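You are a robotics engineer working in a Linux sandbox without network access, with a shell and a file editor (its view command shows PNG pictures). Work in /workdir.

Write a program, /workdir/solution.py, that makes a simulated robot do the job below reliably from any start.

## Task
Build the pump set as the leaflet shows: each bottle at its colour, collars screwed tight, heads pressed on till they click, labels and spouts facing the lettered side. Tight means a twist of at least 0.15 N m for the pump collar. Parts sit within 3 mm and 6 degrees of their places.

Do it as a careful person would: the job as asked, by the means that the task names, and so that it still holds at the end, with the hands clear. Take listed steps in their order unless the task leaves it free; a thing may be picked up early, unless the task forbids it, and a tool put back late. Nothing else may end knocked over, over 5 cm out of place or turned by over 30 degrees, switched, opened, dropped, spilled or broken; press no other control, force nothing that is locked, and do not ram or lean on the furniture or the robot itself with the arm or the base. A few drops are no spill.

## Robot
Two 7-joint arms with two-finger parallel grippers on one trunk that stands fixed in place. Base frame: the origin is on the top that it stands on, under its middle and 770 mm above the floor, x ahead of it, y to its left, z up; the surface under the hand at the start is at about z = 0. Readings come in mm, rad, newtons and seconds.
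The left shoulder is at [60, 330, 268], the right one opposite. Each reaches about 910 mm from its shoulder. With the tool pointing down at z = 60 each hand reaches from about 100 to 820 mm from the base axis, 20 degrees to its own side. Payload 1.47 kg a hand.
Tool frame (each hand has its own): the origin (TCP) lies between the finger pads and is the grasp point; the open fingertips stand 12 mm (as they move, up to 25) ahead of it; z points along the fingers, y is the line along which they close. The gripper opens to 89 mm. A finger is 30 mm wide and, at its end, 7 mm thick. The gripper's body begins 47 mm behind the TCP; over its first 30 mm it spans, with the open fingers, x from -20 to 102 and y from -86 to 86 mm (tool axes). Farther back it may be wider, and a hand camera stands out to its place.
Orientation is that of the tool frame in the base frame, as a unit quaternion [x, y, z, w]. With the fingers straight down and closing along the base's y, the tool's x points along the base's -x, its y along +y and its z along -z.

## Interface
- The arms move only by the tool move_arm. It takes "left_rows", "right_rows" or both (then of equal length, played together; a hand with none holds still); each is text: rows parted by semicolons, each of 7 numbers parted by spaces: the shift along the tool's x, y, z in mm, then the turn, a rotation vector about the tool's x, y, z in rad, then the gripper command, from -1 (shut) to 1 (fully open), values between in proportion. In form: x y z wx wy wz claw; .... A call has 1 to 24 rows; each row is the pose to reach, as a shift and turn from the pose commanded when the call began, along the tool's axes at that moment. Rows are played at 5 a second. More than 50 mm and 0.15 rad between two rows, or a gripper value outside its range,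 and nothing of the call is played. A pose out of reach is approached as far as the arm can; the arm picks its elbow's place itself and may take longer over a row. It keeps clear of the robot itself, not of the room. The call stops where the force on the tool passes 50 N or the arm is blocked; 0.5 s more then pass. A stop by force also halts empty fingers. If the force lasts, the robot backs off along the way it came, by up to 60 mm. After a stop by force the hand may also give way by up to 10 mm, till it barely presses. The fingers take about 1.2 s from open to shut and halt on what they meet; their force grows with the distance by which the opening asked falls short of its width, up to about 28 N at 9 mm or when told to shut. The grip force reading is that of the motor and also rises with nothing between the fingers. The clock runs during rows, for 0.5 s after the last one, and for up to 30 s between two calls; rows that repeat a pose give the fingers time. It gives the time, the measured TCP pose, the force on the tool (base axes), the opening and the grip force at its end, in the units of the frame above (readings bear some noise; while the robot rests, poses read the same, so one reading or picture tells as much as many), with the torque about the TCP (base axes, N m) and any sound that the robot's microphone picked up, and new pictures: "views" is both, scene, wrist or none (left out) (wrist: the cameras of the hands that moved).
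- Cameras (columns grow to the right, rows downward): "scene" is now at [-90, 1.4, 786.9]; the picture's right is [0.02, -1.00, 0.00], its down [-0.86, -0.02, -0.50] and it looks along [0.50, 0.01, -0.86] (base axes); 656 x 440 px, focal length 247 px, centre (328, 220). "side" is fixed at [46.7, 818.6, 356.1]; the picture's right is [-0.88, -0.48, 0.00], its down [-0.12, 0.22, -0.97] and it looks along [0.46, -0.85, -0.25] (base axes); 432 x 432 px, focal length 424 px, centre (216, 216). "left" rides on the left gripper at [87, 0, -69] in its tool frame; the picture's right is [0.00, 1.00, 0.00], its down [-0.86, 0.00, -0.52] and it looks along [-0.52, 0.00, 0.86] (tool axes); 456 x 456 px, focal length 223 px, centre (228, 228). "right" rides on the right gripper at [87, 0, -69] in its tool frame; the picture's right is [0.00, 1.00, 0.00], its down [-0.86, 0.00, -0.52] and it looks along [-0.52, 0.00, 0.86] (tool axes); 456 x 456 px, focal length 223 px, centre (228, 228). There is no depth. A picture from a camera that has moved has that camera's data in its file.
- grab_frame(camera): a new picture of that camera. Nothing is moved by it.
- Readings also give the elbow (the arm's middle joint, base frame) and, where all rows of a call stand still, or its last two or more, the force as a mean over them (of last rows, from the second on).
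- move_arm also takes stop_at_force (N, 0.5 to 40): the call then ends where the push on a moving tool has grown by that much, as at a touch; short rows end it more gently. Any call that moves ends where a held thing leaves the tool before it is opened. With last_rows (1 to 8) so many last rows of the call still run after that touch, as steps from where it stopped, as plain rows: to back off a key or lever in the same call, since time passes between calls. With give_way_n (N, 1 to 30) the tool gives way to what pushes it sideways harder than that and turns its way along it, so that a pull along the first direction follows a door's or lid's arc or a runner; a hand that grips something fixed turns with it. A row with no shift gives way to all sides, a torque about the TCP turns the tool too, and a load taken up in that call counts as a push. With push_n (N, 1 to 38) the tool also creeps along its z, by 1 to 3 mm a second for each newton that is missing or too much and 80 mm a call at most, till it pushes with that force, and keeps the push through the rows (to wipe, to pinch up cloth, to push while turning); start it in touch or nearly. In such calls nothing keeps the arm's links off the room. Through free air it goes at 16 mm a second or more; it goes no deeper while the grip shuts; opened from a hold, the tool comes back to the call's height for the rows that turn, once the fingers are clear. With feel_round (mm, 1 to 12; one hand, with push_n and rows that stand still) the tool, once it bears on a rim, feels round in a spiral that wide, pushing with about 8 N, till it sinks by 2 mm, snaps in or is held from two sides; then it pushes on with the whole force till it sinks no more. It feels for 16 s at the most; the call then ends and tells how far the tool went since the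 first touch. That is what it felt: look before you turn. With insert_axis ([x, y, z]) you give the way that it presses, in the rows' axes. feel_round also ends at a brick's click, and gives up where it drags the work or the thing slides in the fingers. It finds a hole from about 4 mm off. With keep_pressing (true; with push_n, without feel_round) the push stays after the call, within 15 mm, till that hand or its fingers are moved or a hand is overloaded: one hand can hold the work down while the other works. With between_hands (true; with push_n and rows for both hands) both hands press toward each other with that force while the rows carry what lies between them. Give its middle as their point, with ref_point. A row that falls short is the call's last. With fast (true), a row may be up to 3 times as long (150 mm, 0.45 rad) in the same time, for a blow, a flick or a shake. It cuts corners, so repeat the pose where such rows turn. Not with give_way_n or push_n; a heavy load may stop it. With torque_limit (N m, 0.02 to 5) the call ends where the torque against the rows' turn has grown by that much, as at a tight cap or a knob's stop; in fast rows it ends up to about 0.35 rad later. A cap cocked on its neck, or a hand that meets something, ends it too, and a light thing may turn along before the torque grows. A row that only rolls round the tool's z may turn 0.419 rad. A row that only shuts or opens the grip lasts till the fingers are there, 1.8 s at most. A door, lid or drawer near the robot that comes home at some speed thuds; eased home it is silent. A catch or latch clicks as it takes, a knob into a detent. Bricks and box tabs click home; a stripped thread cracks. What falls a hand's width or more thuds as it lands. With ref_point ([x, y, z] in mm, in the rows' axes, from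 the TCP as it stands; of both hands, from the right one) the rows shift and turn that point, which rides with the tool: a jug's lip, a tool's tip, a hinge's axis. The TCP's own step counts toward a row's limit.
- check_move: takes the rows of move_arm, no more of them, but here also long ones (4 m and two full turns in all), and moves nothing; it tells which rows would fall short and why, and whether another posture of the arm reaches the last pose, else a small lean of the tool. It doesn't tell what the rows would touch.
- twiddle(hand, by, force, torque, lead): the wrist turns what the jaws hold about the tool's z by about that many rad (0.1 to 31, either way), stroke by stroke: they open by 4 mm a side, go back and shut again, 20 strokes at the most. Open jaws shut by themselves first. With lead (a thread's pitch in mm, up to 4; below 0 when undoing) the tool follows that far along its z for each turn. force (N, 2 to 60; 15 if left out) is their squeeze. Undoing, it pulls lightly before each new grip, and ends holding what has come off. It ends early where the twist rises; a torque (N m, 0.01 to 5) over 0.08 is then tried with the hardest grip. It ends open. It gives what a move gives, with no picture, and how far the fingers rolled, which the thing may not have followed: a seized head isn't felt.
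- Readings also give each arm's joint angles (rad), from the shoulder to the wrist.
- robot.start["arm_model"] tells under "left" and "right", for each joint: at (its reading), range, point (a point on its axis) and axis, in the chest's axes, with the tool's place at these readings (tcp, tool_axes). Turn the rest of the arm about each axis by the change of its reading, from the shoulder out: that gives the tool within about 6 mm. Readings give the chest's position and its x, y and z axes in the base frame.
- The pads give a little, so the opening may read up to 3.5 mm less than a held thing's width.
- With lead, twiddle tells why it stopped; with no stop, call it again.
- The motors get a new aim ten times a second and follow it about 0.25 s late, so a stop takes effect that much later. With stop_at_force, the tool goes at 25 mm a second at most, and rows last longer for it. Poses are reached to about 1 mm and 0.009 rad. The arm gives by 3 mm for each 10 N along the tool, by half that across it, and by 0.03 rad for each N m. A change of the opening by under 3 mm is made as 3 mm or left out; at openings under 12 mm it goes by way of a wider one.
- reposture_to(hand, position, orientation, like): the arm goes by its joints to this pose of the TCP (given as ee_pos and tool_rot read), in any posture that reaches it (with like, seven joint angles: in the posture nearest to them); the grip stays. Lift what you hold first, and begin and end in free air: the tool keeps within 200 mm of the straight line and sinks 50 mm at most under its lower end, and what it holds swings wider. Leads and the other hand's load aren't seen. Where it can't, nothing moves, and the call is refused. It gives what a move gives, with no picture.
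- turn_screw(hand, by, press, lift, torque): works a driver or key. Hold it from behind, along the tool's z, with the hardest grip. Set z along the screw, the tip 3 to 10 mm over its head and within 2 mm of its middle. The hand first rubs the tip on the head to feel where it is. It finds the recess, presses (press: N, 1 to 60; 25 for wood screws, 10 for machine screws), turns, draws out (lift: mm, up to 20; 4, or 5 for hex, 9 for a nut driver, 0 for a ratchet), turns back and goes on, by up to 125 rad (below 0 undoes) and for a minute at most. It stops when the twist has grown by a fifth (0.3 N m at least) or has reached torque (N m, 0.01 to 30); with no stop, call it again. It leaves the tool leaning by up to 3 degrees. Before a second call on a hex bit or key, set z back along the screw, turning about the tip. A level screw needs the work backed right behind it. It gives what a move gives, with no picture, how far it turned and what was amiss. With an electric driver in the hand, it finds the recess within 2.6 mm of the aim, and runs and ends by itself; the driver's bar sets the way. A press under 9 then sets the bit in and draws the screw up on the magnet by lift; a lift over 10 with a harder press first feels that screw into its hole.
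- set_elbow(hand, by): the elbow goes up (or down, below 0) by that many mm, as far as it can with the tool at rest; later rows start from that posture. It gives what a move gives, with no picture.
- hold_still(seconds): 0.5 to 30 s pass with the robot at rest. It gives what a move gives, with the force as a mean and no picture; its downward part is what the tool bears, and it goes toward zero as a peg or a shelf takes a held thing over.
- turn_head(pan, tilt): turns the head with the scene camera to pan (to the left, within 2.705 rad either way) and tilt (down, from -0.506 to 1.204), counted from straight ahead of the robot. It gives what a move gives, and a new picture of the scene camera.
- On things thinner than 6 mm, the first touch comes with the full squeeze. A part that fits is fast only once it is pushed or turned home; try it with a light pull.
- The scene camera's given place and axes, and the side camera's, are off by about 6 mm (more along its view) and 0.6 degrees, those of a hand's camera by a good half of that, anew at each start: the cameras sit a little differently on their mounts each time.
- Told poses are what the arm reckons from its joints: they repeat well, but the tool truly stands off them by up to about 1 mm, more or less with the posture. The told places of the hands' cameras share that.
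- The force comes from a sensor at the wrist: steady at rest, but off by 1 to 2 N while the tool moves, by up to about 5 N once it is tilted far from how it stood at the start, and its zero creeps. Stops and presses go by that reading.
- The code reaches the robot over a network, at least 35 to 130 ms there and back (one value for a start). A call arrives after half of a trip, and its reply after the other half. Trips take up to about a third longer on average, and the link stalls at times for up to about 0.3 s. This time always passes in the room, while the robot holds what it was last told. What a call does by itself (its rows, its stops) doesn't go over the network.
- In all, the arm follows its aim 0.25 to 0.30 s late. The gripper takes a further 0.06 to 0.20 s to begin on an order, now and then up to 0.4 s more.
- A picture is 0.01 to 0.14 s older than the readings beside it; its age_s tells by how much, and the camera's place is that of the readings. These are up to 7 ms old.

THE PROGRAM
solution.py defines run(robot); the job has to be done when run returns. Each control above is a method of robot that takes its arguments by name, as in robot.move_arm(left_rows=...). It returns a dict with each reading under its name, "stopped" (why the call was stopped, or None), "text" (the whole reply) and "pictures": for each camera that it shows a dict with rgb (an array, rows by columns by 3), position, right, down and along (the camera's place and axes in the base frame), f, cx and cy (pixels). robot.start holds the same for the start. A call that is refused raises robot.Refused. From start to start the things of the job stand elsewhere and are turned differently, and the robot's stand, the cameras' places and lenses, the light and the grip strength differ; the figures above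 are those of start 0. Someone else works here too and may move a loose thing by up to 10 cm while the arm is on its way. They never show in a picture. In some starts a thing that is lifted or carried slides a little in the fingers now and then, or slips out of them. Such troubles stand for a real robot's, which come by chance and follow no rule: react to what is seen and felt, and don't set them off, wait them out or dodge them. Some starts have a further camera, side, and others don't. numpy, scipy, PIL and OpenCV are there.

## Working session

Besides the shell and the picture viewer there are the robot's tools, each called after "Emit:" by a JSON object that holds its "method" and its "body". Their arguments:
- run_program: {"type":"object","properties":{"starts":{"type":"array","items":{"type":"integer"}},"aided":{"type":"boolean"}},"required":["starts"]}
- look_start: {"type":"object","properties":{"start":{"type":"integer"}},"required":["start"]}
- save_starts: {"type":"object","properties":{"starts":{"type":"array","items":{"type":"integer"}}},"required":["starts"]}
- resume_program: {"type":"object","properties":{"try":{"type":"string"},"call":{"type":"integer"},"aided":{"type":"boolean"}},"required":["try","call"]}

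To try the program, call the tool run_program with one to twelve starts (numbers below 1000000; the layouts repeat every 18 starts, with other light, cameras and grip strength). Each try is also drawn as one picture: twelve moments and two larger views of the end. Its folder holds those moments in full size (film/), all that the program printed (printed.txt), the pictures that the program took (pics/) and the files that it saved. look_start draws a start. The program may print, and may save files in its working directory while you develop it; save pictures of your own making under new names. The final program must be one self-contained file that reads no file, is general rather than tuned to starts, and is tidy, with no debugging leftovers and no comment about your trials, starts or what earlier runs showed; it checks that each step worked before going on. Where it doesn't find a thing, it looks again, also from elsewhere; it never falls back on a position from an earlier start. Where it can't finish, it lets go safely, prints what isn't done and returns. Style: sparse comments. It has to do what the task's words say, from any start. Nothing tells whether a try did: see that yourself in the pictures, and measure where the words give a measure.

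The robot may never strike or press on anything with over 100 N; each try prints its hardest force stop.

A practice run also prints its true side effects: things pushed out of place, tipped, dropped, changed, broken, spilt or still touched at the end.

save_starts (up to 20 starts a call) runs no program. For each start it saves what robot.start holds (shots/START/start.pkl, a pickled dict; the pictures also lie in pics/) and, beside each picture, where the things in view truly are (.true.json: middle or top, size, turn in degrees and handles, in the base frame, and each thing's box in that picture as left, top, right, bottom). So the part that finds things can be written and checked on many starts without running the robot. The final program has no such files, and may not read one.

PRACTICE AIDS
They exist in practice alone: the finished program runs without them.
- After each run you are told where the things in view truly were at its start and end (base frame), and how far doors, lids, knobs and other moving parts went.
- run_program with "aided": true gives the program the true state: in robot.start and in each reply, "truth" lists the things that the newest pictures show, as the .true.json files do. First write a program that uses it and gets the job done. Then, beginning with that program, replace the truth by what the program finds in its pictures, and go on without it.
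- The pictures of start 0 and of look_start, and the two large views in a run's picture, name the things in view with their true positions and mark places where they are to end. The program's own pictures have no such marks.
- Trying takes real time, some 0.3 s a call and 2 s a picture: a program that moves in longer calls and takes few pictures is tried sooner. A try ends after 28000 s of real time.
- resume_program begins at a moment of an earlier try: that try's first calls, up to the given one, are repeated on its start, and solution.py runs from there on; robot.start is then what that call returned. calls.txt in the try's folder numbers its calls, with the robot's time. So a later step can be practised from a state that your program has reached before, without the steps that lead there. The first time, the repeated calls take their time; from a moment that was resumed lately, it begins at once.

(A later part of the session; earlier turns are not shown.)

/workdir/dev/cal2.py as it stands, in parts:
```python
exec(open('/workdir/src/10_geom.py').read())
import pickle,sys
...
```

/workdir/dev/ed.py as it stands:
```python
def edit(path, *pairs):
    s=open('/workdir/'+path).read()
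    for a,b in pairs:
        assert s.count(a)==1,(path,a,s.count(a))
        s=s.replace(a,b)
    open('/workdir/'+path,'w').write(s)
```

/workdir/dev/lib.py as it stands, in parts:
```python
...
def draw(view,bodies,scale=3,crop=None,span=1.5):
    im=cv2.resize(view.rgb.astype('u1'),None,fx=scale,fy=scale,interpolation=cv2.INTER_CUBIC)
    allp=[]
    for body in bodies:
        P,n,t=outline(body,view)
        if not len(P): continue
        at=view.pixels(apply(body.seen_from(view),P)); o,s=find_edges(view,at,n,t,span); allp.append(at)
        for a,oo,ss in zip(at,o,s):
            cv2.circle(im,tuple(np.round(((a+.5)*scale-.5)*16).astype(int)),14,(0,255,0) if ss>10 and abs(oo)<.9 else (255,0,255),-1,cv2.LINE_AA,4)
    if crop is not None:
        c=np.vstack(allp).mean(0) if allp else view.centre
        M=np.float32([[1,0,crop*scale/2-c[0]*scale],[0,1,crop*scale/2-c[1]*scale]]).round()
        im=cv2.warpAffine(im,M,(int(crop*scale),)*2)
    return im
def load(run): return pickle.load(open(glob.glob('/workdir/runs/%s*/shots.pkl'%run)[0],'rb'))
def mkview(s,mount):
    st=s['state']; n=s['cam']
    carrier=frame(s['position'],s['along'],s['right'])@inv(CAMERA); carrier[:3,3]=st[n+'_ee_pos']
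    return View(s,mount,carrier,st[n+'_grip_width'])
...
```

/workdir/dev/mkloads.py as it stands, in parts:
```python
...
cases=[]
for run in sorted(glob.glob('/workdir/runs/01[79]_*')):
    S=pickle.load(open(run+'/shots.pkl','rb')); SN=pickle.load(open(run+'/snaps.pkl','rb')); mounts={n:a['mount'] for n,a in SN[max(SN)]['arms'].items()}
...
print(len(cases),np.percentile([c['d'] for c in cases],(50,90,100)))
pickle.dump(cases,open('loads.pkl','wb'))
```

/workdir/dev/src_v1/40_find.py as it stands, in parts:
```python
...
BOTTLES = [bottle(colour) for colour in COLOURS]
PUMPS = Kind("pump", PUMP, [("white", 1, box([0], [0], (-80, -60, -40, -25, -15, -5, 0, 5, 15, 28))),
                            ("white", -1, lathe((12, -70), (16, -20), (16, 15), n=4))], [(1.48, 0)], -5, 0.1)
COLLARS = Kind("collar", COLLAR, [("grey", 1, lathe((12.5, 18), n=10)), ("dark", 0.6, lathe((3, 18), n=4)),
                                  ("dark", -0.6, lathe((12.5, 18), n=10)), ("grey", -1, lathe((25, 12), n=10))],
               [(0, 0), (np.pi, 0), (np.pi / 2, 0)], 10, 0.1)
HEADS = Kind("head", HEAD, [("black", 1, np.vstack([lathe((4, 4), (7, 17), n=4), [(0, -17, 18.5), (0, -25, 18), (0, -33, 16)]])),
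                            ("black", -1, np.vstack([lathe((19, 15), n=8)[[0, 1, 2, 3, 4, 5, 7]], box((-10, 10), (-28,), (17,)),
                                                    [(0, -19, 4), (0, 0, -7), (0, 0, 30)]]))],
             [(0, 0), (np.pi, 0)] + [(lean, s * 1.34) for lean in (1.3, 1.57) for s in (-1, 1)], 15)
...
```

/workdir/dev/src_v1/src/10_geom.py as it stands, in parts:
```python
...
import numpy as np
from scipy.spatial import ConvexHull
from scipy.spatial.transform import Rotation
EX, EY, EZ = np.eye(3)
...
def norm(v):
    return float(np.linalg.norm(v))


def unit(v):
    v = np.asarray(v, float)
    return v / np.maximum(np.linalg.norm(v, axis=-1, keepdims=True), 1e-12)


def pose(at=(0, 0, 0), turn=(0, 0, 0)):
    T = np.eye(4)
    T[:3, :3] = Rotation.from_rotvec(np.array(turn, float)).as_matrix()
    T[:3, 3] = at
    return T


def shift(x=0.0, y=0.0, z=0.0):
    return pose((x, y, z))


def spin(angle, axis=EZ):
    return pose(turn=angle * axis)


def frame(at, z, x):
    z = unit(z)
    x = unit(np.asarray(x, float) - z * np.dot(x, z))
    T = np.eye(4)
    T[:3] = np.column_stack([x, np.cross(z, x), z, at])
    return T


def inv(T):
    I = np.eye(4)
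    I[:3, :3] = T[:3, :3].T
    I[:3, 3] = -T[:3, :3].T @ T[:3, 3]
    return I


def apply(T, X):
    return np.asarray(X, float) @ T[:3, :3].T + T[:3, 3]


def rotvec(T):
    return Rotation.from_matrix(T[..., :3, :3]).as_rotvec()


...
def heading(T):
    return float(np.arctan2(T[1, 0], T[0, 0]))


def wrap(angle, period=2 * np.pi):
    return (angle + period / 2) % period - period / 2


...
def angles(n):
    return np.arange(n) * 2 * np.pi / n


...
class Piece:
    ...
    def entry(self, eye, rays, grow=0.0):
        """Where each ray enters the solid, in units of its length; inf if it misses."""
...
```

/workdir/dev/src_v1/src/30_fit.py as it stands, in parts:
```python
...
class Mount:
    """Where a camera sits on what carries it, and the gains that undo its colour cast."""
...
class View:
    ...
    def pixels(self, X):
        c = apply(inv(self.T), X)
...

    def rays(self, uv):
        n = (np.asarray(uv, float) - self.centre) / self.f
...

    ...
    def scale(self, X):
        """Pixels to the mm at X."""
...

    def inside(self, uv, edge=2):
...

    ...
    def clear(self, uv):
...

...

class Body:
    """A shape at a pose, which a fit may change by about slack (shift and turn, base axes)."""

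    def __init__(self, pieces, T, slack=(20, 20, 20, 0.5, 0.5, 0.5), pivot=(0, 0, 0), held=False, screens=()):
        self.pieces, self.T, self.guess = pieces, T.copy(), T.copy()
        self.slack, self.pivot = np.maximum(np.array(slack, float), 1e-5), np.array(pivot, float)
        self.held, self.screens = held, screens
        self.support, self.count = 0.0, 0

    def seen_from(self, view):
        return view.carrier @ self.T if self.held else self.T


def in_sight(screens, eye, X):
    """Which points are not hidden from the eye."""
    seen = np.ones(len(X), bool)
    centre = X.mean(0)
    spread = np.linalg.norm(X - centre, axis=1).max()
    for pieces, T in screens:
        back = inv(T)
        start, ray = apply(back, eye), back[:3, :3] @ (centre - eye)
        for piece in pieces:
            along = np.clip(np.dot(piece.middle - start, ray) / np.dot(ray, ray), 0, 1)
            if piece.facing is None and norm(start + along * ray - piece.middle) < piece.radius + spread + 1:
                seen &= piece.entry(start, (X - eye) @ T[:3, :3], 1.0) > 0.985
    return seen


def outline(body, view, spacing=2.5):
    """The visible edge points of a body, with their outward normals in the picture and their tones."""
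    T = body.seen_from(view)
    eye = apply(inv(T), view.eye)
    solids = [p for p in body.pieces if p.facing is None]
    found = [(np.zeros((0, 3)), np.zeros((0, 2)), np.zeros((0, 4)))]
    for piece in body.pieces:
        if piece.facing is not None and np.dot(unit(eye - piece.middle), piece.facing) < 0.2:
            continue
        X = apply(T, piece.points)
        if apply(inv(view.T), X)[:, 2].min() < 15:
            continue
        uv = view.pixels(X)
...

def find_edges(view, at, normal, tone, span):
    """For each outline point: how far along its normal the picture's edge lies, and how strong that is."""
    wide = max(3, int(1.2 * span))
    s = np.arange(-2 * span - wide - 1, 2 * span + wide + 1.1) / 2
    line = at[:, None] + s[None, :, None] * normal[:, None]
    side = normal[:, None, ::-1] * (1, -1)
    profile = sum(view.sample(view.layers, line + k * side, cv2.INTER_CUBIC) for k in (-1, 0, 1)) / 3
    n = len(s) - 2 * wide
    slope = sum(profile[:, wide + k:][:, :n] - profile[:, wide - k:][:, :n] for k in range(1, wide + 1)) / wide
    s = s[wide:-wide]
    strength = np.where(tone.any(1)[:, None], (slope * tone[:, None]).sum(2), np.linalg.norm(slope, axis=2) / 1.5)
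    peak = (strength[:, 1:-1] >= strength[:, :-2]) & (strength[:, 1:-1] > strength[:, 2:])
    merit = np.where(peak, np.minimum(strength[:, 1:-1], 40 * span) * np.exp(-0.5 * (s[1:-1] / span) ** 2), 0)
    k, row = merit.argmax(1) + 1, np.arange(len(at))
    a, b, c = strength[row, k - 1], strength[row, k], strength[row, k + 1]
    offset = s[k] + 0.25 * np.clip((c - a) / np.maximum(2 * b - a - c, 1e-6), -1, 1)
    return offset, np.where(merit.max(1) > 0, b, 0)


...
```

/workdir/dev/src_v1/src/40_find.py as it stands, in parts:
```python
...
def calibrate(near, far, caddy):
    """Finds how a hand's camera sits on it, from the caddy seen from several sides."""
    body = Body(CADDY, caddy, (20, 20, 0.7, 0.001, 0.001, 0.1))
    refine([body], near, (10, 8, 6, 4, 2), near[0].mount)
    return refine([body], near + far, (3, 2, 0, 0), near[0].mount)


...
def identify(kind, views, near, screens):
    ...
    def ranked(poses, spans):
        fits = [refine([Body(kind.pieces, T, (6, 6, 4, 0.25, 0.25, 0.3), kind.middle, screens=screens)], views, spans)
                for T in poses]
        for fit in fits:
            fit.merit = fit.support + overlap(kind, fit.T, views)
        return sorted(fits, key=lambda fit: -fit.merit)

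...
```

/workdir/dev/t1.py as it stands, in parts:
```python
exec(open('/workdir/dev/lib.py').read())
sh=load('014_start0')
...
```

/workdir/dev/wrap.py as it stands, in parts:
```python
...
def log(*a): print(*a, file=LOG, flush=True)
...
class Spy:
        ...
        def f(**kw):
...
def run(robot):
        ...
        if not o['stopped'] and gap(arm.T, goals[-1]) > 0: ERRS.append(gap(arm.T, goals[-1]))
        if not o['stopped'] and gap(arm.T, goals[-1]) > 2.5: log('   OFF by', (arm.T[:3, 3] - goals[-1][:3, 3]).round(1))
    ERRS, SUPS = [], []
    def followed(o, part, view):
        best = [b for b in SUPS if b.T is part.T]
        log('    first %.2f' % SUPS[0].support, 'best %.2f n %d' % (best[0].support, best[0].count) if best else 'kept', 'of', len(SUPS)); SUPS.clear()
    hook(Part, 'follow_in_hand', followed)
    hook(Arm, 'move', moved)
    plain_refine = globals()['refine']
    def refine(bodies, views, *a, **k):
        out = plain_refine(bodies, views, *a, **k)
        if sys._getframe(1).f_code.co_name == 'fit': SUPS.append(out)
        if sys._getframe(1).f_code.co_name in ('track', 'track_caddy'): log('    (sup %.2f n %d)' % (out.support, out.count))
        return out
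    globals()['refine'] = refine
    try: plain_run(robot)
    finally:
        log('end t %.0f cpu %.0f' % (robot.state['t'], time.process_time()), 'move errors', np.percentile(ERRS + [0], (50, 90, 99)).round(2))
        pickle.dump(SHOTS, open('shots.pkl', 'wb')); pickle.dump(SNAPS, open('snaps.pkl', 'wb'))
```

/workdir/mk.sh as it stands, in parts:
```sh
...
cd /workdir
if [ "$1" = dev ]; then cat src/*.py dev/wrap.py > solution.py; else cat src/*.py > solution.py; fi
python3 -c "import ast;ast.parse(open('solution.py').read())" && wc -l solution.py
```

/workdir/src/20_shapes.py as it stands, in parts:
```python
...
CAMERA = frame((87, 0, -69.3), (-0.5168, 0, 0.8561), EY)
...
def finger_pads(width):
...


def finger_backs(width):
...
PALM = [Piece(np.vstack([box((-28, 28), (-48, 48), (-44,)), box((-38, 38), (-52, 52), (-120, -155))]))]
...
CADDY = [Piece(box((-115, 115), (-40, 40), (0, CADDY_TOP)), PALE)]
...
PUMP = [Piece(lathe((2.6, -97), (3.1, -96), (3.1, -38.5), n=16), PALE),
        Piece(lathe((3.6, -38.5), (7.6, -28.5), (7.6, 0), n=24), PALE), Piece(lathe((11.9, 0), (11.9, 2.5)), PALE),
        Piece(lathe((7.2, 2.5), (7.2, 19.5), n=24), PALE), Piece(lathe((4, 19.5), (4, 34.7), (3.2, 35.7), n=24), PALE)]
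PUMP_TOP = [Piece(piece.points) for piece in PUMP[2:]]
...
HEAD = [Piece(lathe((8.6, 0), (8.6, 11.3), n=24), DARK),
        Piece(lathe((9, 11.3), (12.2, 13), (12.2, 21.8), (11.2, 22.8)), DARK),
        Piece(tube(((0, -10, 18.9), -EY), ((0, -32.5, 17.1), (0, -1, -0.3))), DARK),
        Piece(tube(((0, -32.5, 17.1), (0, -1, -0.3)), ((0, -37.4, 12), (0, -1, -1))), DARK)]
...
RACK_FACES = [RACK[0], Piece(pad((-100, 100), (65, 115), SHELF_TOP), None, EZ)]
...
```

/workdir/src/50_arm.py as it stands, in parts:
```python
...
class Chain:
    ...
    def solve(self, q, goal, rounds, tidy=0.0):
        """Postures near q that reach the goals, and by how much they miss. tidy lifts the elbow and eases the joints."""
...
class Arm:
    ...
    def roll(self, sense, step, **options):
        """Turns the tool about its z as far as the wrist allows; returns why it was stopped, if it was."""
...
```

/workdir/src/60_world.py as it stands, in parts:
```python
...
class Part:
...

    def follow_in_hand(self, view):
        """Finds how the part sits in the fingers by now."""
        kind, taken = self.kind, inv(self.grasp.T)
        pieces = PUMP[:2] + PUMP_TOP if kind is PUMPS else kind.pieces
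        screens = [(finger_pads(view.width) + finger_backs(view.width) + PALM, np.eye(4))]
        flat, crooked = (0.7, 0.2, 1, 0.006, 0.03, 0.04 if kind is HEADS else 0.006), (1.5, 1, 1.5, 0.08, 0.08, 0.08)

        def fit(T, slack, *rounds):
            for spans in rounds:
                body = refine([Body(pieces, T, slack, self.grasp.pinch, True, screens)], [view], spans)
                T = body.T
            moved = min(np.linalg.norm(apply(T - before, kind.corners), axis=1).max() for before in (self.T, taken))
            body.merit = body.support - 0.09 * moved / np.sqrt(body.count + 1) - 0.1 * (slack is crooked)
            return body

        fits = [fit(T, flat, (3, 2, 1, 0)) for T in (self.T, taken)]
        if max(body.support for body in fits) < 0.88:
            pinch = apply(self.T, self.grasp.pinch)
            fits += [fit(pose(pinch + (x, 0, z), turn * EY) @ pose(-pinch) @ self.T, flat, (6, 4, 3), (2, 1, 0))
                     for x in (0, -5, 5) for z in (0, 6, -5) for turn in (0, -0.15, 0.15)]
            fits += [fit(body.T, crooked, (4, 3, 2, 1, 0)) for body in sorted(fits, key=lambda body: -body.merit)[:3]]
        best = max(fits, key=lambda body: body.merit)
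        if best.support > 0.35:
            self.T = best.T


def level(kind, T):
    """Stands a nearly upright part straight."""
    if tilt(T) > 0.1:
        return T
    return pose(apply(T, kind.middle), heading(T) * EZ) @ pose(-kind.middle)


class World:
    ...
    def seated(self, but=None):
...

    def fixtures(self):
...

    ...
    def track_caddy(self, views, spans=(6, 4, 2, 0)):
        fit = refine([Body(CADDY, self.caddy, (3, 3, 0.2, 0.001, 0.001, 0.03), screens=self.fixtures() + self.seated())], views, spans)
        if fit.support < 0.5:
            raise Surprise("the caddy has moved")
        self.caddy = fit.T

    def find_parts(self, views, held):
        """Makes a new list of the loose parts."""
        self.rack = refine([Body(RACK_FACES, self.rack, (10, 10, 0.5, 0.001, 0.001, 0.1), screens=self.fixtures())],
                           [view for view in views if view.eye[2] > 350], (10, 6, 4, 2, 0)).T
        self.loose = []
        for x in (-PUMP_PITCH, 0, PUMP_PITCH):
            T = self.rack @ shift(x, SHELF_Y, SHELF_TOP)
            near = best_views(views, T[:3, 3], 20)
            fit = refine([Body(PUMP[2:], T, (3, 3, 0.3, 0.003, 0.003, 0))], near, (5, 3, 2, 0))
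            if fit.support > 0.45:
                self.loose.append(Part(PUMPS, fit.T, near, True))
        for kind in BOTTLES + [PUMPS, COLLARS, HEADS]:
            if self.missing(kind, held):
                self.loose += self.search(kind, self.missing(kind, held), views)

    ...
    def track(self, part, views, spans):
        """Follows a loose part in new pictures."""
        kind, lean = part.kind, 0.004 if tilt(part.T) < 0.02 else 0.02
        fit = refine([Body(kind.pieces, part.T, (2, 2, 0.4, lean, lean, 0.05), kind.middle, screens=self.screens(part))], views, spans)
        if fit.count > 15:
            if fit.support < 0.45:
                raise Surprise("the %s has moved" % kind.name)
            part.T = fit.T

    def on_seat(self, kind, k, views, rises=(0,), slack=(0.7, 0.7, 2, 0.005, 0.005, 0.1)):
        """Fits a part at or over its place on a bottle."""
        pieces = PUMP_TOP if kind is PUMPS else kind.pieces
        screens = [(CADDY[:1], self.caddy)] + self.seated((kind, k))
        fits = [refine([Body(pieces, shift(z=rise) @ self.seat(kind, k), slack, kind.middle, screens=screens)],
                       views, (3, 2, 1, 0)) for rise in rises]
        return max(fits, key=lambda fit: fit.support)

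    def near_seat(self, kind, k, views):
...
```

```bash
cd /workdir/dev; cp -r ../src src_v2; grep -n "refine(\[" ../src/*.py | wc -l; grep -n "refine(" *.py | cut -c1-100 | head -40; cat fake.py | head -120
```

```text
9
cal3.py:10:    refine([fing],vs,(10,8,6,4,2),m)
cal3.py:12:    refine([cb,fing],vs,(6,4,2,1.5,1.5,1.5),m)
d3.py:7:        sup=[refine([Body(CADDY,b.T,[0]*6)],[v],(1.5,)).support for v in cv]
d4.py:8:        b=Body(CADDY,C,(20,20,.7,.001,.001,.1)); refine([b],cv,(10,8,6,4,2),M[c]); refine([b
d4.py:10:        f=Body(finger_pads(w), shift(0.4, 0, -1.5),(3,3,3,0,0,.03), held="fingers",screens=
d7.py:6:    b=refine([Body(RV,K,(10,10,.5,.001,.001,.1),screens=[(RACK[1:2],K@shift(z=-2))])],vs[:8]
d7.py:10:        p=refine([Body(PUMP[2:],T,(3,3,.5,.005,.005,0))],g,(3,2,0)); d=min(norm(truthT(t)[:
e4.py:28:        refine([fing],vs,(10,8,6,4,2),arm.mount)
e4.py:29:        cb=Body(CADDY,caddy,(20,20,.7,.001,.001,.1)); refine([cb,fing],vs,(6,4,2,1.5,1.5),a
e4.py:39:    v=L.look(); b=Body(BOTTLE,B,(5,5,1,.01,.01,.1)); refine([b],[v]); print('bottle',fmt(b.
e4.py:41:    v=L.look(); b=Body(BOTTLE,inv(g),(3,.3,3,.005,.05,.005),held=True); refine([b],[v]); pr
e4.py:48:    b=Body(BOTTLE,P@shift(z=5),(5,5,3,.01,.01,.1)); refine([b],[v]); print('bottle',fmt(b.T
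e4.py:55:    R.grip(34); v=R.look(); b=Body(PUMP[2:],U,(5,5,.5,.005,.005,0)); refine([b],[v]); print
e4.py:59:    v=R.look(); b=Body(BOTTLE,P@shift(z=5),(3,3,3,.01,.01,.1)); refine([b],[v]); print('bot
e4.py:67:    R.move(shift(z=40)@path[1],opening=46); v=R.look(); b=Body(COLLAR,C,(5,5,.5,.005,.005,0
e4.py:82:    R.move(shift(z=40)@path[1],opening=38); v=R.look(); b=Body(HEAD,H,(5,5,.5,.005,.005,.1)
e5.py:17:        refine([fing],vs,(10,8,6,4,2),arm.mount)
e5.py:18:        cb=Body(CADDY,caddy,(20,20,.7,.001,.001,.1)); refine([cb,fing],vs,(6,4,2,1.5,1.5),a
e5.py:28:        v=L.look(); b=Body(BOTTLE,lab.get(c+' pump bottle')[0],(5,5,1,.01,.01,.1)); refine(
e5.py:37:        b=Body(BOTTLE,P@shift(z=5),(5,5,3,.01,.01,.1),screens=[(CADDY[:1],seen['left'])]); 
e5.py:43:        R.grip(34); v=R.look(); b=Body(PUMP[2:],U,(5,5,.5,.005,.005,0)); refine([b],[v]); p
e6.py:14:        R.move(shift(z=40)@path[1],opening=46); v=R.look(); b=Body(COLLAR,C,(5,5,.5,.005,.0
e7.py:32:        R.move(shift(z=40)@path[1],opening=38); v=R.look(); b=Body(HEAD,H,(5,5,.5,.005,.005
fing.py:11:    b=refine([body(d)],[v],(8,6,4,2,1.5),v.mount); m=inv(CAMERA)@v.mount.T
l1.py:9:        return refine([Body(HELD.get(kind.name,kind.pieces),T,(0.7,0.2,1,0.006,0.03,0.04 if 
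sh1.py:9:    s=sh[i]; v=mkview(s,M[s['cam']]); b=Body(BOTTLE,tget(s,c+' pump bottle')[0],(1,1,.5,.00
shfit.py:13:            refine([b],c['views'],(2.5,1.5) if keep else (1.5,))
t3.py:8:        b=refine([Body(RACK_FACES, K, (10, 10, 0.5, 0.001, 0.001, 0.1), screens=scr)],u, (10
t3.py:10:            T=b.T@shift(x,90,112); near=best_views(use,T[:3,3],20); line+=' | %d %.2f'%(len
v4.py:13:        for sp in (4,4,3,2,1,0): refine([b],g,(sp,)); line+=desc(kind,b,tr)
v6.py:12:    P=mk(p); f=[refine([Body(P,pose(X-(0,0,10)),(3,3,2,.1,.1,0),(0,0,10),screens=scr)],g,(2
v8.py:7:b=refine([Body(BOTTLE,T,screens=w.screens())],g); print(b.support,overlap(kind,b.T,g))
wrap.py:88:    def refine(bodies, views, *a, **k):
wrap.py:89:        out = plain_refine(bodies, views, *a, **k)
from lib import *
from xl import ARM_MODEL
KINDS={k.name:k for k in BOTTLES+[PUMPS,COLLARS,HEADS]}
class Fake:
    class Refused(Exception): pass
    def __init__(s):
        s.start={'arm_model':ARM_MODEL,'chest position':[0,0,268]}; s.ch={n:Chain(ARM_MODEL[n],np.array([0,0,268.])) for n in('left','right')}; s.q={}; s.w={'left':OPEN,'right':OPEN}; s.want=0; s.calls=0
        for n in s.ch: s.q[n]=s.ch[n].at.copy(); s.start.update(s.rep(n))
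    def rep(s,n):
        T=s.ch[n].forward(s.q[n][None])[2][0]; s.calls+=1
        return {n+'_ee_pos':T[:3,3],n+'_tool_rot':Rotation.from_matrix(T[:3,:3]).as_quat(),n+'_joint angles':s.q[n],n+'_grip_width':s.w[n],'stopped':None,'text':'heard: snap'}
    def reposture_to(s,hand,like,**k): s.q[hand]=np.array(like); return s.rep(hand)
    def grab_frame(s,**k): return None
    def twiddle(s,hand,**k): s.w[hand]=49; return dict(s.rep(hand),stopped='torque')
    def move_arm(s,left_rows=None,right_rows=None,**k):
        n='left' if left_rows else 'right'; rows=np.array([r.split() for r in (left_rows or right_rows).split(';')],float); T0=s.ch[n].forward(s.q[n][None])[2][0]
        for r in rows:
            q,miss=s.ch[n].solve(s.q[n][None],(T0@pose(r[:3],r[3:6]))[None],8); s.q[n]=q[0]
        if miss[0]>1: print('    short',n,miss,q.round(1),[sys._getframe(i).f_code.co_name for i in (3,4)])
        s.w[n]=s.want if rows[-1,6]==-1 else (rows[-1,6]+1)*44.5
        return dict(s.rep(n),stopped='torque' if 'torque_limit' in k else None)
def setup(k):
    r=Fake(); j=Job(r); d=pickle.load(open('world_%d.pkl'%k,'rb')); w=j.world
    w.caddy,w.rack,w.leaflet,w.fence=d['caddy'],d['rack'],d['leaflet'],d['fence']; w.loose=[Part(KINDS[n],T,[],True) for n,T in d['parts']]
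    for a in j.arms: r.q[a.name]=a.rest; a.state.update(r.rep(a.name))
    j.stale=False; j.examine=lambda p:setattr(p,'T',p.kind.resting(p.T) if apply(p.T,p.kind.points)[:,2].min()<-2 else p.T); j.check_load=lambda a:None; j.aim=lambda kind,k,v:w.seat(kind,k); j.check_seat=lambda kind,k,v:w.seat(kind,k)
    w.track=lambda *a:None; w.track_caddy=lambda *a:None; Arm.look=lambda s:None
    w.on_seat=lambda kind,k,*a:Body([],w.seat(kind,k)); j.check_labels=lambda:None
    def survey(): j.stale=False
    j.survey=survey
    return r,j
if __name__=='__main__':
  for k in map(int,sys.argv[1].split(',')):
    r,j=setup(k); out=[]; t0=time.time()
    pick,ways_in,go,ho=j.pick,j.ways_in,j.go,j.hand_over
    def p(part,way,grasp):
        r.want=grasp.width; out.append('%s%s%s%.1f'%(part.kind.name[0] if part.kind is not PUMPS else 'd',way.arm.name[0].upper(),{TAKE:'',GIVE:'g',CLEAR:'x'}[grasp.use],way.cost)); pick(part,way,grasp)
    def g(way):
        if sys._getframe(1).f_code.co_name in('insert','hand_over'): out[-1]+='>%.1f'%way.cost
        go(way)
    def h(giver,kk):
        r.want=24.8 if giver.load.kind is HEADS else r.want; return ho(giver,kk)
    j.pick,j.go,j.hand_over=p,g,h
    for name,step,*args in j.steps():
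        for _ in range(3):
          try:
            if step==j.tighten: r.want=34
            step(*args); break
          except Setback as e: out.append('FAIL(%s)'%(e))
        else: break
    print(k,'%.0fs'%(time.time()-t0),r.calls,' '.join(out),flush=True)
```

```bash
cd /workdir/dev; python3 - <<'EOF'
import re
s=open('/workdir/src/30_fit.py').read()
a=s.index('class Body:'); b=s.index('def in_sight'); c=s.index('def outline'); d=s.index('def find_edges'); e=s.index('def refine')
head, sight, edges = s[:a], s[b:c], s[d:e]
body='''class Body:
    """A shape at a pose, which a fit may change by about slack (shift and turn) and twist (a turn about its own z).

    The pose of a held body is in the tool's frame. support is the share of its outline that lies on edges.
    """

    def __init__(self, pieces, T, slack, pivot=(0, 0, 0), held=False, screens=(), twist=0.0):
        self.pieces, self.T, self.guess, self.pivot = pieces, T.copy(), T.copy(), np.array(pivot, float)
        axis = np.append(np.zeros(3), twist * T[:3, 2])
        self.spread = np.diag(np.maximum(slack, 1e-5) ** 2) + np.outer(axis, axis)
        self.held, self.screens = held, screens
        self.support, self.count, self.merit = 0.0, 0, 0.0

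    def seen_from(self, view):
        return view.carrier @ self.T if self.held else self.T

    def outline(self, view, spacing=2.5):
        """The visible edge points, with their outward normals in the picture and their tones."""
        T = self.seen_from(view)
        eye = apply(inv(T), view.eye)
        found = [(np.zeros((0, 3)), np.zeros((0, 2)), np.zeros((0, 4)))]
        for piece in self.pieces:
            if piece.facing is not None and np.dot(unit(eye - piece.middle), piece.facing) < 0.2:
                continue
            X = apply(T, piece.points)
            if apply(inv(view.T), X)[:, 2].min() < 15:
                continue
            uv = view.pixels(X)
            order = cv2.convexHull(uv.astype(np.float32), returnPoints=False)[:, 0]
            step = uv[np.roll(order, -1)] - uv[order]
            length = np.linalg.norm(step, axis=1)
            ends = np.cumsum(length)
            along = np.arange(spacing / 2, ends[-1], spacing)
            if len(along) < 3:
                continue
            i = np.searchsorted(ends, along)
            part = (1 - (ends[i] - along) / length[i])[:, None]
            P = piece.points[order[i]] * (1 - part) + piece.points[np.roll(order, -1)[i]] * part
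            normal = unit(step[i])[:, ::-1] * (1, -1)
            at = view.pixels(apply(T, P))
            keep = view.inside(at) if self.held else view.clear(at)
            if not keep.any():
                continue
            P, normal, at = P[keep], normal[keep], at[keep]
            keep = np.ones(len(P), bool)
            beside = view.rays(at + 1.5 * normal) @ T[:3, :3]
            for other in self.pieces:
                if other is piece or other.facing is not None:
                    continue
                if piece.facing is None:
                    keep &= np.isinf(other.entry(eye, beside))
                else:
                    keep &= other.entry(eye, P - eye) > 1 - 1.5 / norm(eye)
            tone = np.zeros(4) if piece.tone is None else piece.tone
            found.append((P[keep], normal[keep], np.tile(tone, (keep.sum(), 1))))
        P, normal, tone = (np.concatenate(column) for column in zip(*found))
        keep = in_sight(self.screens, apply(self.T, eye), apply(self.T, P)) if len(P) else slice(0)
        return P[keep], normal[keep], tone[keep]

    def match(self, view, within):
        """Pairs the outline's points with edges of the picture that lie within so many mm."""
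        P, normal, tone = self.outline(view)
        if not len(P):
            return []
        X = apply(self.seen_from(view), P)
        at, span = view.pixels(X), np.clip(round(2 * within * view.scale(X.mean(0))) / 2, 1.5, 14)
        offset, strength = find_edges(view, at, normal, tone, span)
        return [(view, P, normal, at + normal * offset[:, None], np.clip((strength - 6) / 20, 0, 1), span)]

    def refine(self, views, spans=(3, 2, 1, 0), mount=None):
        """Moves the body, and the camera's mount if given, till the outline lies on the pictures' edges.

        spans tells, round by round, within how many mm the edges are sought.
        """
        loose = np.array((2, 2, 3, 0.006, 0.006, 0.006) if mount else [1e-7] * 6)
        stiffness = block_diag(np.linalg.inv(self.spread), np.diag(loose ** -2))
        for within in spans:
            matches = [match for view in views for match in self.match(view, within)]
            for _ in range(4):
                centre, moved = apply(self.T, self.pivot), inv(mount.told) @ mount.T if mount else np.eye(4)
                drift = np.concatenate([centre - apply(self.guess, self.pivot), rotvec(self.T @ inv(self.guess)),
                                        moved[:3, 3], rotvec(moved)])
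                H, g, hits, self.count = stiffness.copy(), stiffness @ drift, 0, 0
                for view, P, normal, edge, weight, span in matches:
                    T = self.seen_from(view)
                    X = apply(T, P)
                    c = apply(inv(view.T), X)
                    miss = ((view.pixels(X) - edge) * normal).sum(1)
                    pull = view.f / c[:, 2:] * np.column_stack([normal, -(normal * c[:, :2]).sum(1) / c[:, 2]])
                    own = pull @ (self.T @ inv(T) @ view.T)[:3, :3].T
                    J = np.hstack([own, np.cross((P - self.pivot) @ self.T[:3, :3].T, own), -pull, -np.cross(c, pull)])
                    w = weight / (1 + (miss / (0.5 * span - 0.3)) ** 2) ** 2
                    H += J.T @ (J * w[:, None])
                    g += J.T @ (w * miss)
                    hits += ((weight > 0.2) & (np.abs(miss) < 0.9)).sum()
                    self.count += len(P)
                step = -np.linalg.solve(H, g)
                self.T = pose(centre + step[:3], step[3:6]) @ pose(-centre) @ self.T
                self.support = hits / max(self.count, 1)
                if mount:
                    mount.T = mount.T @ pose(step[6:9], step[9:])
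        return self
'''
open('/workdir/src/30_fit.py','w').write(head+sight+edges+body)
from ed import edit
edit('src/10_geom.py',('from scipy.spatial import ConvexHull','from scipy.linalg import block_diag\nfrom scipy.spatial import ConvexHull'))
edit('src/40_find.py',
 ('refine([body], near, (10, 8, 6, 4, 2), near[0].mount)','body.refine(near, (10, 8, 6, 4, 2), near[0].mount)'),
 ('refine([body], near + far, (3, 2, 0, 0), near[0].mount)','body.refine(near + far, (3, 2, 0, 0), near[0].mount)'),
 ('refine([Body(kind.pieces, T, (6, 6, 4, 0.25, 0.25, 0.3), kind.middle, screens=screens)], views, spans)','Body(kind.pieces, T, (6, 6, 4, 0.25, 0.25, 0.3), kind.middle, screens=screens).refine(views, spans)'))
s=open('/workdir/src/60_world.py').read()
a=s.index('    def follow_in_hand'); b=s.index('def level')
s=s[:a]+'''    def follow_in_hand(self, view):
        """Finds how the part sits in the fingers by now."""
        kind, taken = self.kind, inv(self.grasp.T)
        pieces = PUMP[:2] + PUMP_TOP if kind is PUMPS else kind.pieces
        bulk, twist = (HEAD[1].points, 0.06) if kind is HEADS else (kind.corners, 0)
        screens = [(finger_pads(view.width) + finger_backs(view.width) + PALM, np.eye(4))]
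        flat, crooked = (0.7, 0.2, 1, 0.006, 0.03, 0.006), (1.5, 1, 1.5, 0.08, 0.08, 0.08)

        def fit(T, slack, *rounds):
            for spans in rounds:
                body = Body(pieces, T, slack, self.grasp.pinch, True, screens, twist).refine([view], spans)
                T = body.T
            moved = min(np.linalg.norm(apply(T - before, bulk), axis=1).max() for before in (self.T, taken))
            body.merit = body.support - 0.09 * moved / np.sqrt(body.count + 1) - 0.1 * (slack is crooked)
            return body

        def leading(count):
            return sorted(fits, key=lambda body: -body.merit)[:count]

        fits = [fit(T, flat, (3, 2, 1, 0)) for T in (self.T, taken)]
        if max(body.support for body in fits) < 0.88:
            pinch = apply(self.T, self.grasp.pinch)
            fits += [fit(pose(pinch + (x, 0, z), turn * EY) @ pose(-pinch) @ self.T, flat, (6, 4, 3), (2, 1, 0))
                     for x in (0, -5, 5) for z in (0, 6, -5) for turn in (0, -0.15, 0.15)]
            if twist:
                fits += [fit(body.T @ spin(a), flat, (3, 2), (2, 1, 0)) for body in leading(1) for a in angles(40)]
            fits += [fit(body.T, crooked, (4, 3, 2, 1, 0)) for body in leading(3)]
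        if leading(1)[0].support > 0.35:
            self.T = leading(1)[0].T


'''+s[b:]
open('/workdir/src/60_world.py','w').write(s)
edit('src/60_world.py',
 ('''        fit = refine([Body(CADDY, self.caddy, (3, 3, 0.2, 0.001, 0.001, 0.03), screens=self.fixtures() + self.seated())], views, spans)
        if fit.support < 0.5:''','''        fit = Body(CADDY, self.caddy, (3, 3, 0.2, 0.001, 0.001, 0.03), screens=self.fixtures() + self.seated())
        if fit.refine(views, spans).support < 0.5:'''),
 ('''        self.rack = refine([Body(RACK_FACES, self.rack, (10, 10, 0.5, 0.001, 0.001, 0.1), screens=self.fixtures())],
                           [view for view in views if view.eye[2] > 350], (10, 6, 4, 2, 0)).T''',
  '''        rack = Body(RACK_FACES, self.rack, (10, 10, 0.5, 0.001, 0.001, 0.1), screens=self.fixtures())
        self.rack = rack.refine([view for view in views if view.eye[2] > 350], (10, 6, 4, 2, 0)).T'''),
 ('refine([Body(PUMP[2:], T, (3, 3, 0.3, 0.003, 0.003, 0))], near, (5, 3, 2, 0))','Body(PUMP[2:], T, (3, 3, 0.3, 0.003, 0.003, 0)).refine(near, (5, 3, 2, 0))'),
 ('''        fit = refine([Body(kind.pieces, part.T, (2, 2, 0.4, lean, lean, 0.05), kind.middle, screens=self.screens(part))], views, spans)
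        if fit.count > 15:''','''        fit = Body(kind.pieces, part.T, (2, 2, 0.4, lean, lean, 0.05), kind.middle, screens=self.screens(part))
        if fit.refine(views, spans).count > 15:'''),
 ('''        fits = [refine([Body(pieces, shift(z=rise) @ self.seat(kind, k), slack, kind.middle, screens=screens)],
                       views, (3, 2, 1, 0)) for rise in rises]
        return max(fits, key=lambda fit: fit.support)
''','''
        def best(poses):
            fits = [Body(pieces, T, slack, kind.middle, screens=screens).refine(views) for T in poses]
            return max(fits, key=lambda fit: fit.support)

        fit = best(shift(z=rise) @ self.seat(kind, k) for rise in rises)
        return best(fit.guess @ spin(a) for a in angles(40)) if kind is HEADS and fit.support < 0.88 else fit
'''))
edit('dev/wrap.py',('''    plain_refine = globals()['refine']
    def refine(bodies, views, *a, **k):
        out = plain_refine(bodies, views, *a, **k)''','''    plain_refine = Body.refine
    def refine(bodies, views, *a, **k):
        out = plain_refine(bodies, views, *a, **k)'''),("globals()['refine'] = refine","Body.refine = refine"))
edit('dev/lib.py',('outline(body,view)','body.outline(view)'))
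edit('dev/fake.py',('Body([],w.seat(kind,k))','Body([],w.seat(kind,k),[0]*6)'))
EOF
grep -n "refine(" ../src/*.py | cut -c1-150
cat > h1.py <<'EOF'
# head yaw on the seat: recorded shots, with the caddy's frame turned to mimic wrong yaw
from lib import *
import re
KINDS={k.name:k for k in BOTTLES+[PUMPS,COLLARS,HEADS]}
for run in sorted(glob.glob('/workdir/runs/0[12][793]_*/shots.pkl')):
    run=run[:-10]
    S=pickle.load(open(run+'/shots.pkl','rb')); SN=pickle.load(open(run+'/snaps.pkl','rb'))
    if not SN: continue
    sn=SN[max(SN)]
    if len(sn['stacks'][2])<4: continue
    w=World(); w.caddy,w.rack,w.leaflet,w.tight=sn['caddy'],sn['rack'],sn['leaflet'],sn['tight']; w.stacks=[[KINDS[n] for n in s] for s in sn['stacks']]
    for l in open(run+'/log.txt'):
        m=re.match(r'  #(\d+) shot (\d+) \w+ (.*)',l)
        if m: last,tag=int(m[2]),m[3]
        m=re.match(r' on_seat head (\d)',l)
        if m and 'point_spout' in tag:
            k=int(m[1]); s=S[last]; mt=Mount(CAMERA); mt.T=sn['arms'][s['cam']]['mount']; v=mkview(s,mt)
            seat=w.seat(HEADS,k); t=min([t for t in s['truth'] if t['name']=='pump head'],key=lambda t:norm(t['centre']-seat[:3,3]))
            scr=[(CADDY[:1], w.caddy)] + w.seated((HEADS, k))
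            fits=[Body(HEAD,seat@spin(a),(0.7, 0.7, 2, 0.005, 0.005, 0.1),HEADS.middle,screens=scr).refine([v]) for a in angles(40)]
            e=np.array([np.degrees(wrap(heading(f.T)-np.radians(t['yaw']))) for f in fits]); su=np.array([f.support for f in fits])
            b=su.argmax(); far=np.abs(e)>5
            print(run[-11:],last,k,tag[:12],'best sup %.2f err %.1f | wrong %.2f at %.0f | right errs %s'%(su[b],e[b],su[far].max(),e[far][su[far].argmax()],e[~far].round(1)))
EOF
export OMP_NUM_THREADS=1 OPENBLAS_NUM_THREADS=1; python3 h1.py
```

```text
../src/30_fit.py:181:    def refine(self, views, spans=(3, 2, 1, 0), mount=None):
../src/40_find.py:121:    body.refine(near, (10, 8, 6, 4, 2), near[0].mount)
../src/40_find.py:122:    return body.refine(near + far, (3, 2, 0, 0), near[0].mount)
../src/40_find.py:147:        fits = [Body(kind.pieces, T, (6, 6, 4, 0.25, 0.25, 0.3), kind.middle, screens=screens).refine(views, spans)
../src/60_world.py:26:                body = Body(pieces, T, slack, self.grasp.pinch, True, screens, twist).refine([view], spans)
../src/60_world.py:98:        if fit.refine(views, spans).support < 0.5:
../src/60_world.py:105:        self.rack = rack.refine([view for view in views if view.eye[2] > 350], (10, 6, 4, 2, 0)).T
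../src/60_world.py:110:            fit = Body(PUMP[2:], T, (3, 3, 0.3, 0.003, 0.003, 0)).refine(near, (5, 3, 2, 0))
../src/60_world.py:144:        if fit.refine(views, spans).count > 15:
../src/60_world.py:155:            fits = [Body(pieces, T, slack, kind.middle, screens=screens).refine(views) for T in poses]Traceback (most recent call last):
  File "/workdir/dev/h1.py", line 7, in <module>
    S=pickle.load(open(run+'/shots.pkl','rb')); SN=pickle.load(open(run+'/snaps.pkl','rb'))
                                                               ~~~~^^^^^^^^^^^^^^^^^^^^^^^
FileNotFoundError: [Errno 2] No such file or directory: '/workdir/runs/013_start1/snaps.pkl'
```

```bash
cd /workdir/dev; sed -i "s#runs/0\[12\]\[793\]_\*/shots.pkl#runs/0*/snaps.pkl#" h1.py; export OMP_NUM_THREADS=1 OPENBLAS_NUM_THREADS=1; python3 h1.py
```

```text
/017_start1 93 0 look<peek<fr best sup 0.96 err -0.8 | wrong 0.63 at 7 | right errs [-0.8]
/017_start1 94 1 look<peek<fr best sup 0.95 err 0.4 | wrong 0.80 at -80 | right errs [0.4]
/017_start1 95 2 look<peek<fr best sup 1.00 err -0.5 | wrong 0.75 at -7 | right errs [-0.5]
/017_start5 97 0 look<peek<fr best sup 0.94 err -1.0 | wrong 0.64 at 8 | right errs [-1.]
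/017_start5 98 1 look<peek<fr best sup 0.87 err -0.1 | wrong 0.76 at -102 | right errs [-0.1]
/017_start5 99 2 look<peek<fr best sup 1.00 err 1.3 | wrong 0.54 at 72 | right errs [1.3]
/019_start0 105 0 peek<front_v best sup 0.00 err 0.8 | wrong 0.00 at 10 | right errs [0.8]
/019_start0 106 1 peek<front_v best sup 0.96 err 0.7 | wrong 0.89 at -171 | right errs [ 0.7 -4.6]
/019_start0 107 2 peek<front_v best sup 1.00 err -4.6 | wrong 0.50 at 11 | right errs [-4.6  0.5]
/019_start2 125 0 peek<front_v best sup 0.62 err 1.9 | wrong 0.60 at 35 | right errs [1.9]
/019_start2 126 1 peek<front_v best sup 0.90 err 0.1 | wrong 0.77 at 164 | right errs [0.1]
/019_start2 127 2 peek<front_v best sup 0.90 err -0.7 | wrong 0.90 at 17 | right errs [-0.7]
/019_start4 104 0 peek<front_v best sup 1.00 err 26.6 | wrong 1.00 at 27 | right errs [-1.1  4.1]
/019_start4 105 1 peek<front_v best sup 0.96 err 0.6 | wrong 0.88 at 7 | right errs [0.6]
/019_start4 106 2 peek<front_v best sup 1.00 err -16.8 | wrong 1.00 at -17 | right errs [-0.1]
/019_start9 101 0 peek<front_v best sup 0.33 err 107.9 | wrong 0.33 at 108 | right errs [-0.2]
/019_start9 102 1 peek<front_v best sup 0.60 err -0.0 | wrong 0.52 at -160 | right errs [-0.]
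/019_start9 103 2 peek<front_v best sup 0.81 err -0.6 | wrong 0.74 at 171 | right errs [-0.6]
023_start43 113 0 peek<point_s best sup 0.89 err 0.4 | wrong 0.76 at -138 | right errs [0.4]
023_start43 114 1 peek<point_s best sup 0.94 err -0.1 | wrong 0.75 at -126 | right errs [-0.1  4. ]
023_start43 115 2 peek<point_s best sup 0.85 err -0.1 | wrong 0.68 at -139 | right errs [-0.5 -0.1]
023_start43 117 2 regrip<point best sup 0.78 err -0.3 | wrong 0.62 at -120 | right errs [-0.7 -0.3]
023_start43 118 2 peek<point_s best sup 0.86 err -0.1 | wrong 0.67 at -126 | right errs [-0.1]
023_start44 91 0 peek<point_s best sup 0.68 err -1.3 | wrong 0.52 at -173 | right errs [-1.3 -1.6]
023_start44 92 1 peek<point_s best sup 0.63 err -1.4 | wrong 0.53 at 7 | right errs [-1.4 -2. ]
023_start44 93 2 peek<point_s best sup 0.70 err -1.5 | wrong 0.57 at -125 | right errs [-1.5]
023_start47 121 0 peek<point_s best sup 0.97 err -0.6 | wrong 0.79 at 126 | right errs [-0.6]
023_start47 122 1 peek<point_s best sup 0.88 err -0.3 | wrong 0.78 at 127 | right errs [-0.3]
023_start47 123 2 peek<point_s best sup 0.90 err -0.4 | wrong 0.75 at 109 | right errs [-4.5 -0.4]
023_start48 93 0 peek<point_s best sup 0.98 err -0.0 | wrong 0.82 at -8 | right errs [-0.]
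023_start48 94 1 peek<point_s best sup 0.93 err -0.6 | wrong 0.79 at 135 | right errs [-0.6]
023_start48 95 2 peek<point_s best sup 0.96 err 0.4 | wrong 0.78 at -126 | right errs [0.4]
023_start52 90 0 peek<point_s best sup 0.94 err -0.0 | wrong 0.72 at -16 | right errs [-0.]
023_start52 91 1 peek<point_s best sup 0.98 err 0.1 | wrong 0.80 at 9 | right errs [0.1]
023_start52 92 2 peek<point_s best sup 1.00 err -0.1 | wrong 0.77 at 8 | right errs [-0.1]
023_start53 99 0 peek<point_s best sup 0.90 err 0.1 | wrong 0.75 at 9 | right errs [0.1]
023_start53 100 1 peek<point_s best sup 0.90 err -0.2 | wrong 0.74 at 8 | right errs [-0.2]
023_start53 101 2 peek<point_s best sup 0.99 err -0.1 | wrong 0.74 at 9 | right errs [-0.1]
```

```bash
cd /workdir/dev; python3 - <<'EOF'
from ed import edit
edit('src/60_world.py',('''        def best(poses):
            fits = [Body(pieces, T, slack, kind.middle, screens=screens).refine(views) for T in poses]
            return max(fits, key=lambda fit: fit.support)

        fit = best(shift(z=rise) @ self.seat(kind, k) for rise in rises)
        return best(fit.guess @ spin(a) for a in angles(40)) if kind is HEADS and fit.support < 0.88 else fit
''','''        def fit(T):
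            return Body(pieces, T, slack, kind.middle, screens=screens).refine(views)

        best = max((fit(shift(z=rise) @ self.seat(kind, k)) for rise in rises), key=lambda body: body.support)
        if kind is HEADS and best.support < 0.88:
            best = max((fit(best.guess @ spin(a)) for a in angles(48)), key=lambda body: body.count * (body.support - 0.4))
        return best
'''))
EOF
sed -i "s#b=su.argmax(); far#cn=np.array([f.count for f in fits]); su=cn*(su-.4); b=su.argmax(); far#; s#angles(40)#angles(48)#" h1.py
export OMP_NUM_THREADS=1 OPENBLAS_NUM_THREADS=1; python3 h1.py | cut -c1-100 &
sed "s#runs/01\[79\]_\*#runs/0[12][379]_*/snaps.pkl#; s#^    S=pickle#    run=run[:-10]\n    if not pickle.load(open(run+'/snaps.pkl','rb')): continue\n    S=pickle#; s#loads.pkl#loads2.pkl#" mkloads.py > mkloads2.py; python3 mkloads2.py; wait
```

```text
378 [0.15175414 0.2256443  0.30890459]
/017_start1 93 0 look<peek<fr best sup 12.80 err -0.8 | wrong 4.40 at 7 | right errs [-0.8]
/017_start1 94 1 look<peek<fr best sup 31.20 err 0.4 | wrong 23.60 at -7 | right errs [0.4]
/017_start1 95 2 look<peek<fr best sup 10.20 err -0.5 | wrong 4.20 at -7 | right errs [-0.5]
/017_start5 97 0 look<peek<fr best sup 9.20 err -1.0 | wrong 2.60 at 8 | right errs [-1.  -1.5]
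/017_start5 98 1 look<peek<fr best sup 26.00 err -0.1 | wrong 21.60 at -104 | right errs [-0.1]
/017_start5 99 2 look<peek<fr best sup 1.80 err 1.3 | wrong 1.80 at 69 | right errs [1.3 2. ]
/019_start0 105 0 peek<front_v best sup -0.00 err 0.8 | wrong -0.00 at 8 | right errs [0.8]
/019_start0 106 1 peek<front_v best sup 31.00 err 0.7 | wrong 23.20 at 10 | right errs [ 0.7 -4.6]
/019_start0 107 2 peek<front_v best sup 4.20 err 0.3 | wrong 1.20 at 10 | right errs [-4.6  0.3]
/019_start2 125 0 peek<front_v best sup 12.60 err 1.9 | wrong 11.40 at 36 | right errs [1.9]
/019_start2 126 1 peek<front_v best sup 29.40 err 0.1 | wrong 25.20 at 165 | right errs [0.1]
/019_start2 127 2 peek<front_v best sup 15.20 err -21.3 | wrong 15.20 at -21 | right errs [-0.7]
/019_start4 104 0 peek<front_v best sup 10.00 err -1.1 | wrong 1.20 at 30 | right errs [-1.1  4.1]
/019_start4 105 1 peek<front_v best sup 31.60 err 0.6 | wrong 28.40 at 7 | right errs [0.6]
/019_start4 106 2 peek<front_v best sup 9.20 err -0.1 | wrong 3.40 at -8 | right errs [-0.1]
/019_start9 101 0 peek<front_v best sup -0.00 err -0.2 | wrong -0.00 at 7 | right errs [-0.2]
/019_start9 102 1 peek<front_v best sup 12.00 err -0.0 | wrong 6.80 at -160 | right errs [-0.]
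/019_start9 103 2 peek<front_v best sup 10.60 err -0.6 | wrong 6.00 at 180 | right errs [-0.6]
023_start43 113 0 peek<point_s best sup 38.40 err 0.4 | wrong 22.60 at -6 | right errs [0.4 0.6]
023_start43 114 1 peek<point_s best sup 43.40 err 0.3 | wrong 27.00 at -6 | right errs [-0.1  0.3]
023_start43 115 2 peek<point_s best sup 37.60 err -0.2 | wrong 17.20 at -118 | right errs [-0.5 -0.2
023_start43 117 2 regrip<point best sup 30.60 err -0.4 | wrong 15.00 at -117 | right errs [-0.7 -0.4
023_start43 118 2 peek<point_s best sup 35.80 err -0.1 | wrong 18.80 at -27 | right errs [-0.1  4.2]
023_start44 91 0 peek<point_s best sup 21.60 err -1.3 | wrong 8.80 at -173 | right errs [-1.3 -1.5]
023_start44 92 1 peek<point_s best sup 17.60 err -1.4 | wrong 8.00 at 6 | right errs [-1.4 -1.9]
023_start44 93 2 peek<point_s best sup 22.60 err -1.5 | wrong 11.20 at -126 | right errs [-1.5  4.2 
023_start47 121 0 peek<point_s best sup 44.20 err -0.6 | wrong 24.60 at -6 | right errs [-0.6  4.4]
023_start47 122 1 peek<point_s best sup 37.20 err -0.3 | wrong 21.20 at 15 | right errs [-0.3  5. ]
023_start47 123 2 peek<point_s best sup 38.80 err -0.5 | wrong 25.60 at 5 | right errs [-0.5]
023_start48 93 0 peek<point_s best sup 47.20 err -0.0 | wrong 35.00 at -8 | right errs [-0.]
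023_start48 94 1 peek<point_s best sup 43.20 err -0.6 | wrong 27.60 at -10 | right errs [-0.6 -0.6]
023_start48 95 2 peek<point_s best sup 45.60 err 0.4 | wrong 25.60 at -8 | right errs [0.4]
023_start52 90 0 peek<point_s best sup 43.60 err -0.0 | wrong 25.80 at 9 | right errs [-0.  -0.1]
023_start52 91 1 peek<point_s best sup 46.60 err 0.1 | wrong 30.80 at 8 | right errs [0.1]
023_start52 92 2 peek<point_s best sup 47.40 err -0.1 | wrong 30.80 at 8 | right errs [-0.1]
023_start53 99 0 peek<point_s best sup 40.60 err 0.1 | wrong 27.40 at -5 | right errs [0.1]
023_start53 100 1 peek<point_s best sup 40.60 err -0.2 | wrong 31.40 at -6 | right errs [-0.2]
023_start53 101 2 peek<point_s best sup 46.40 err -0.1 | wrong 28.80 at -5 | right errs [-0.1]
```

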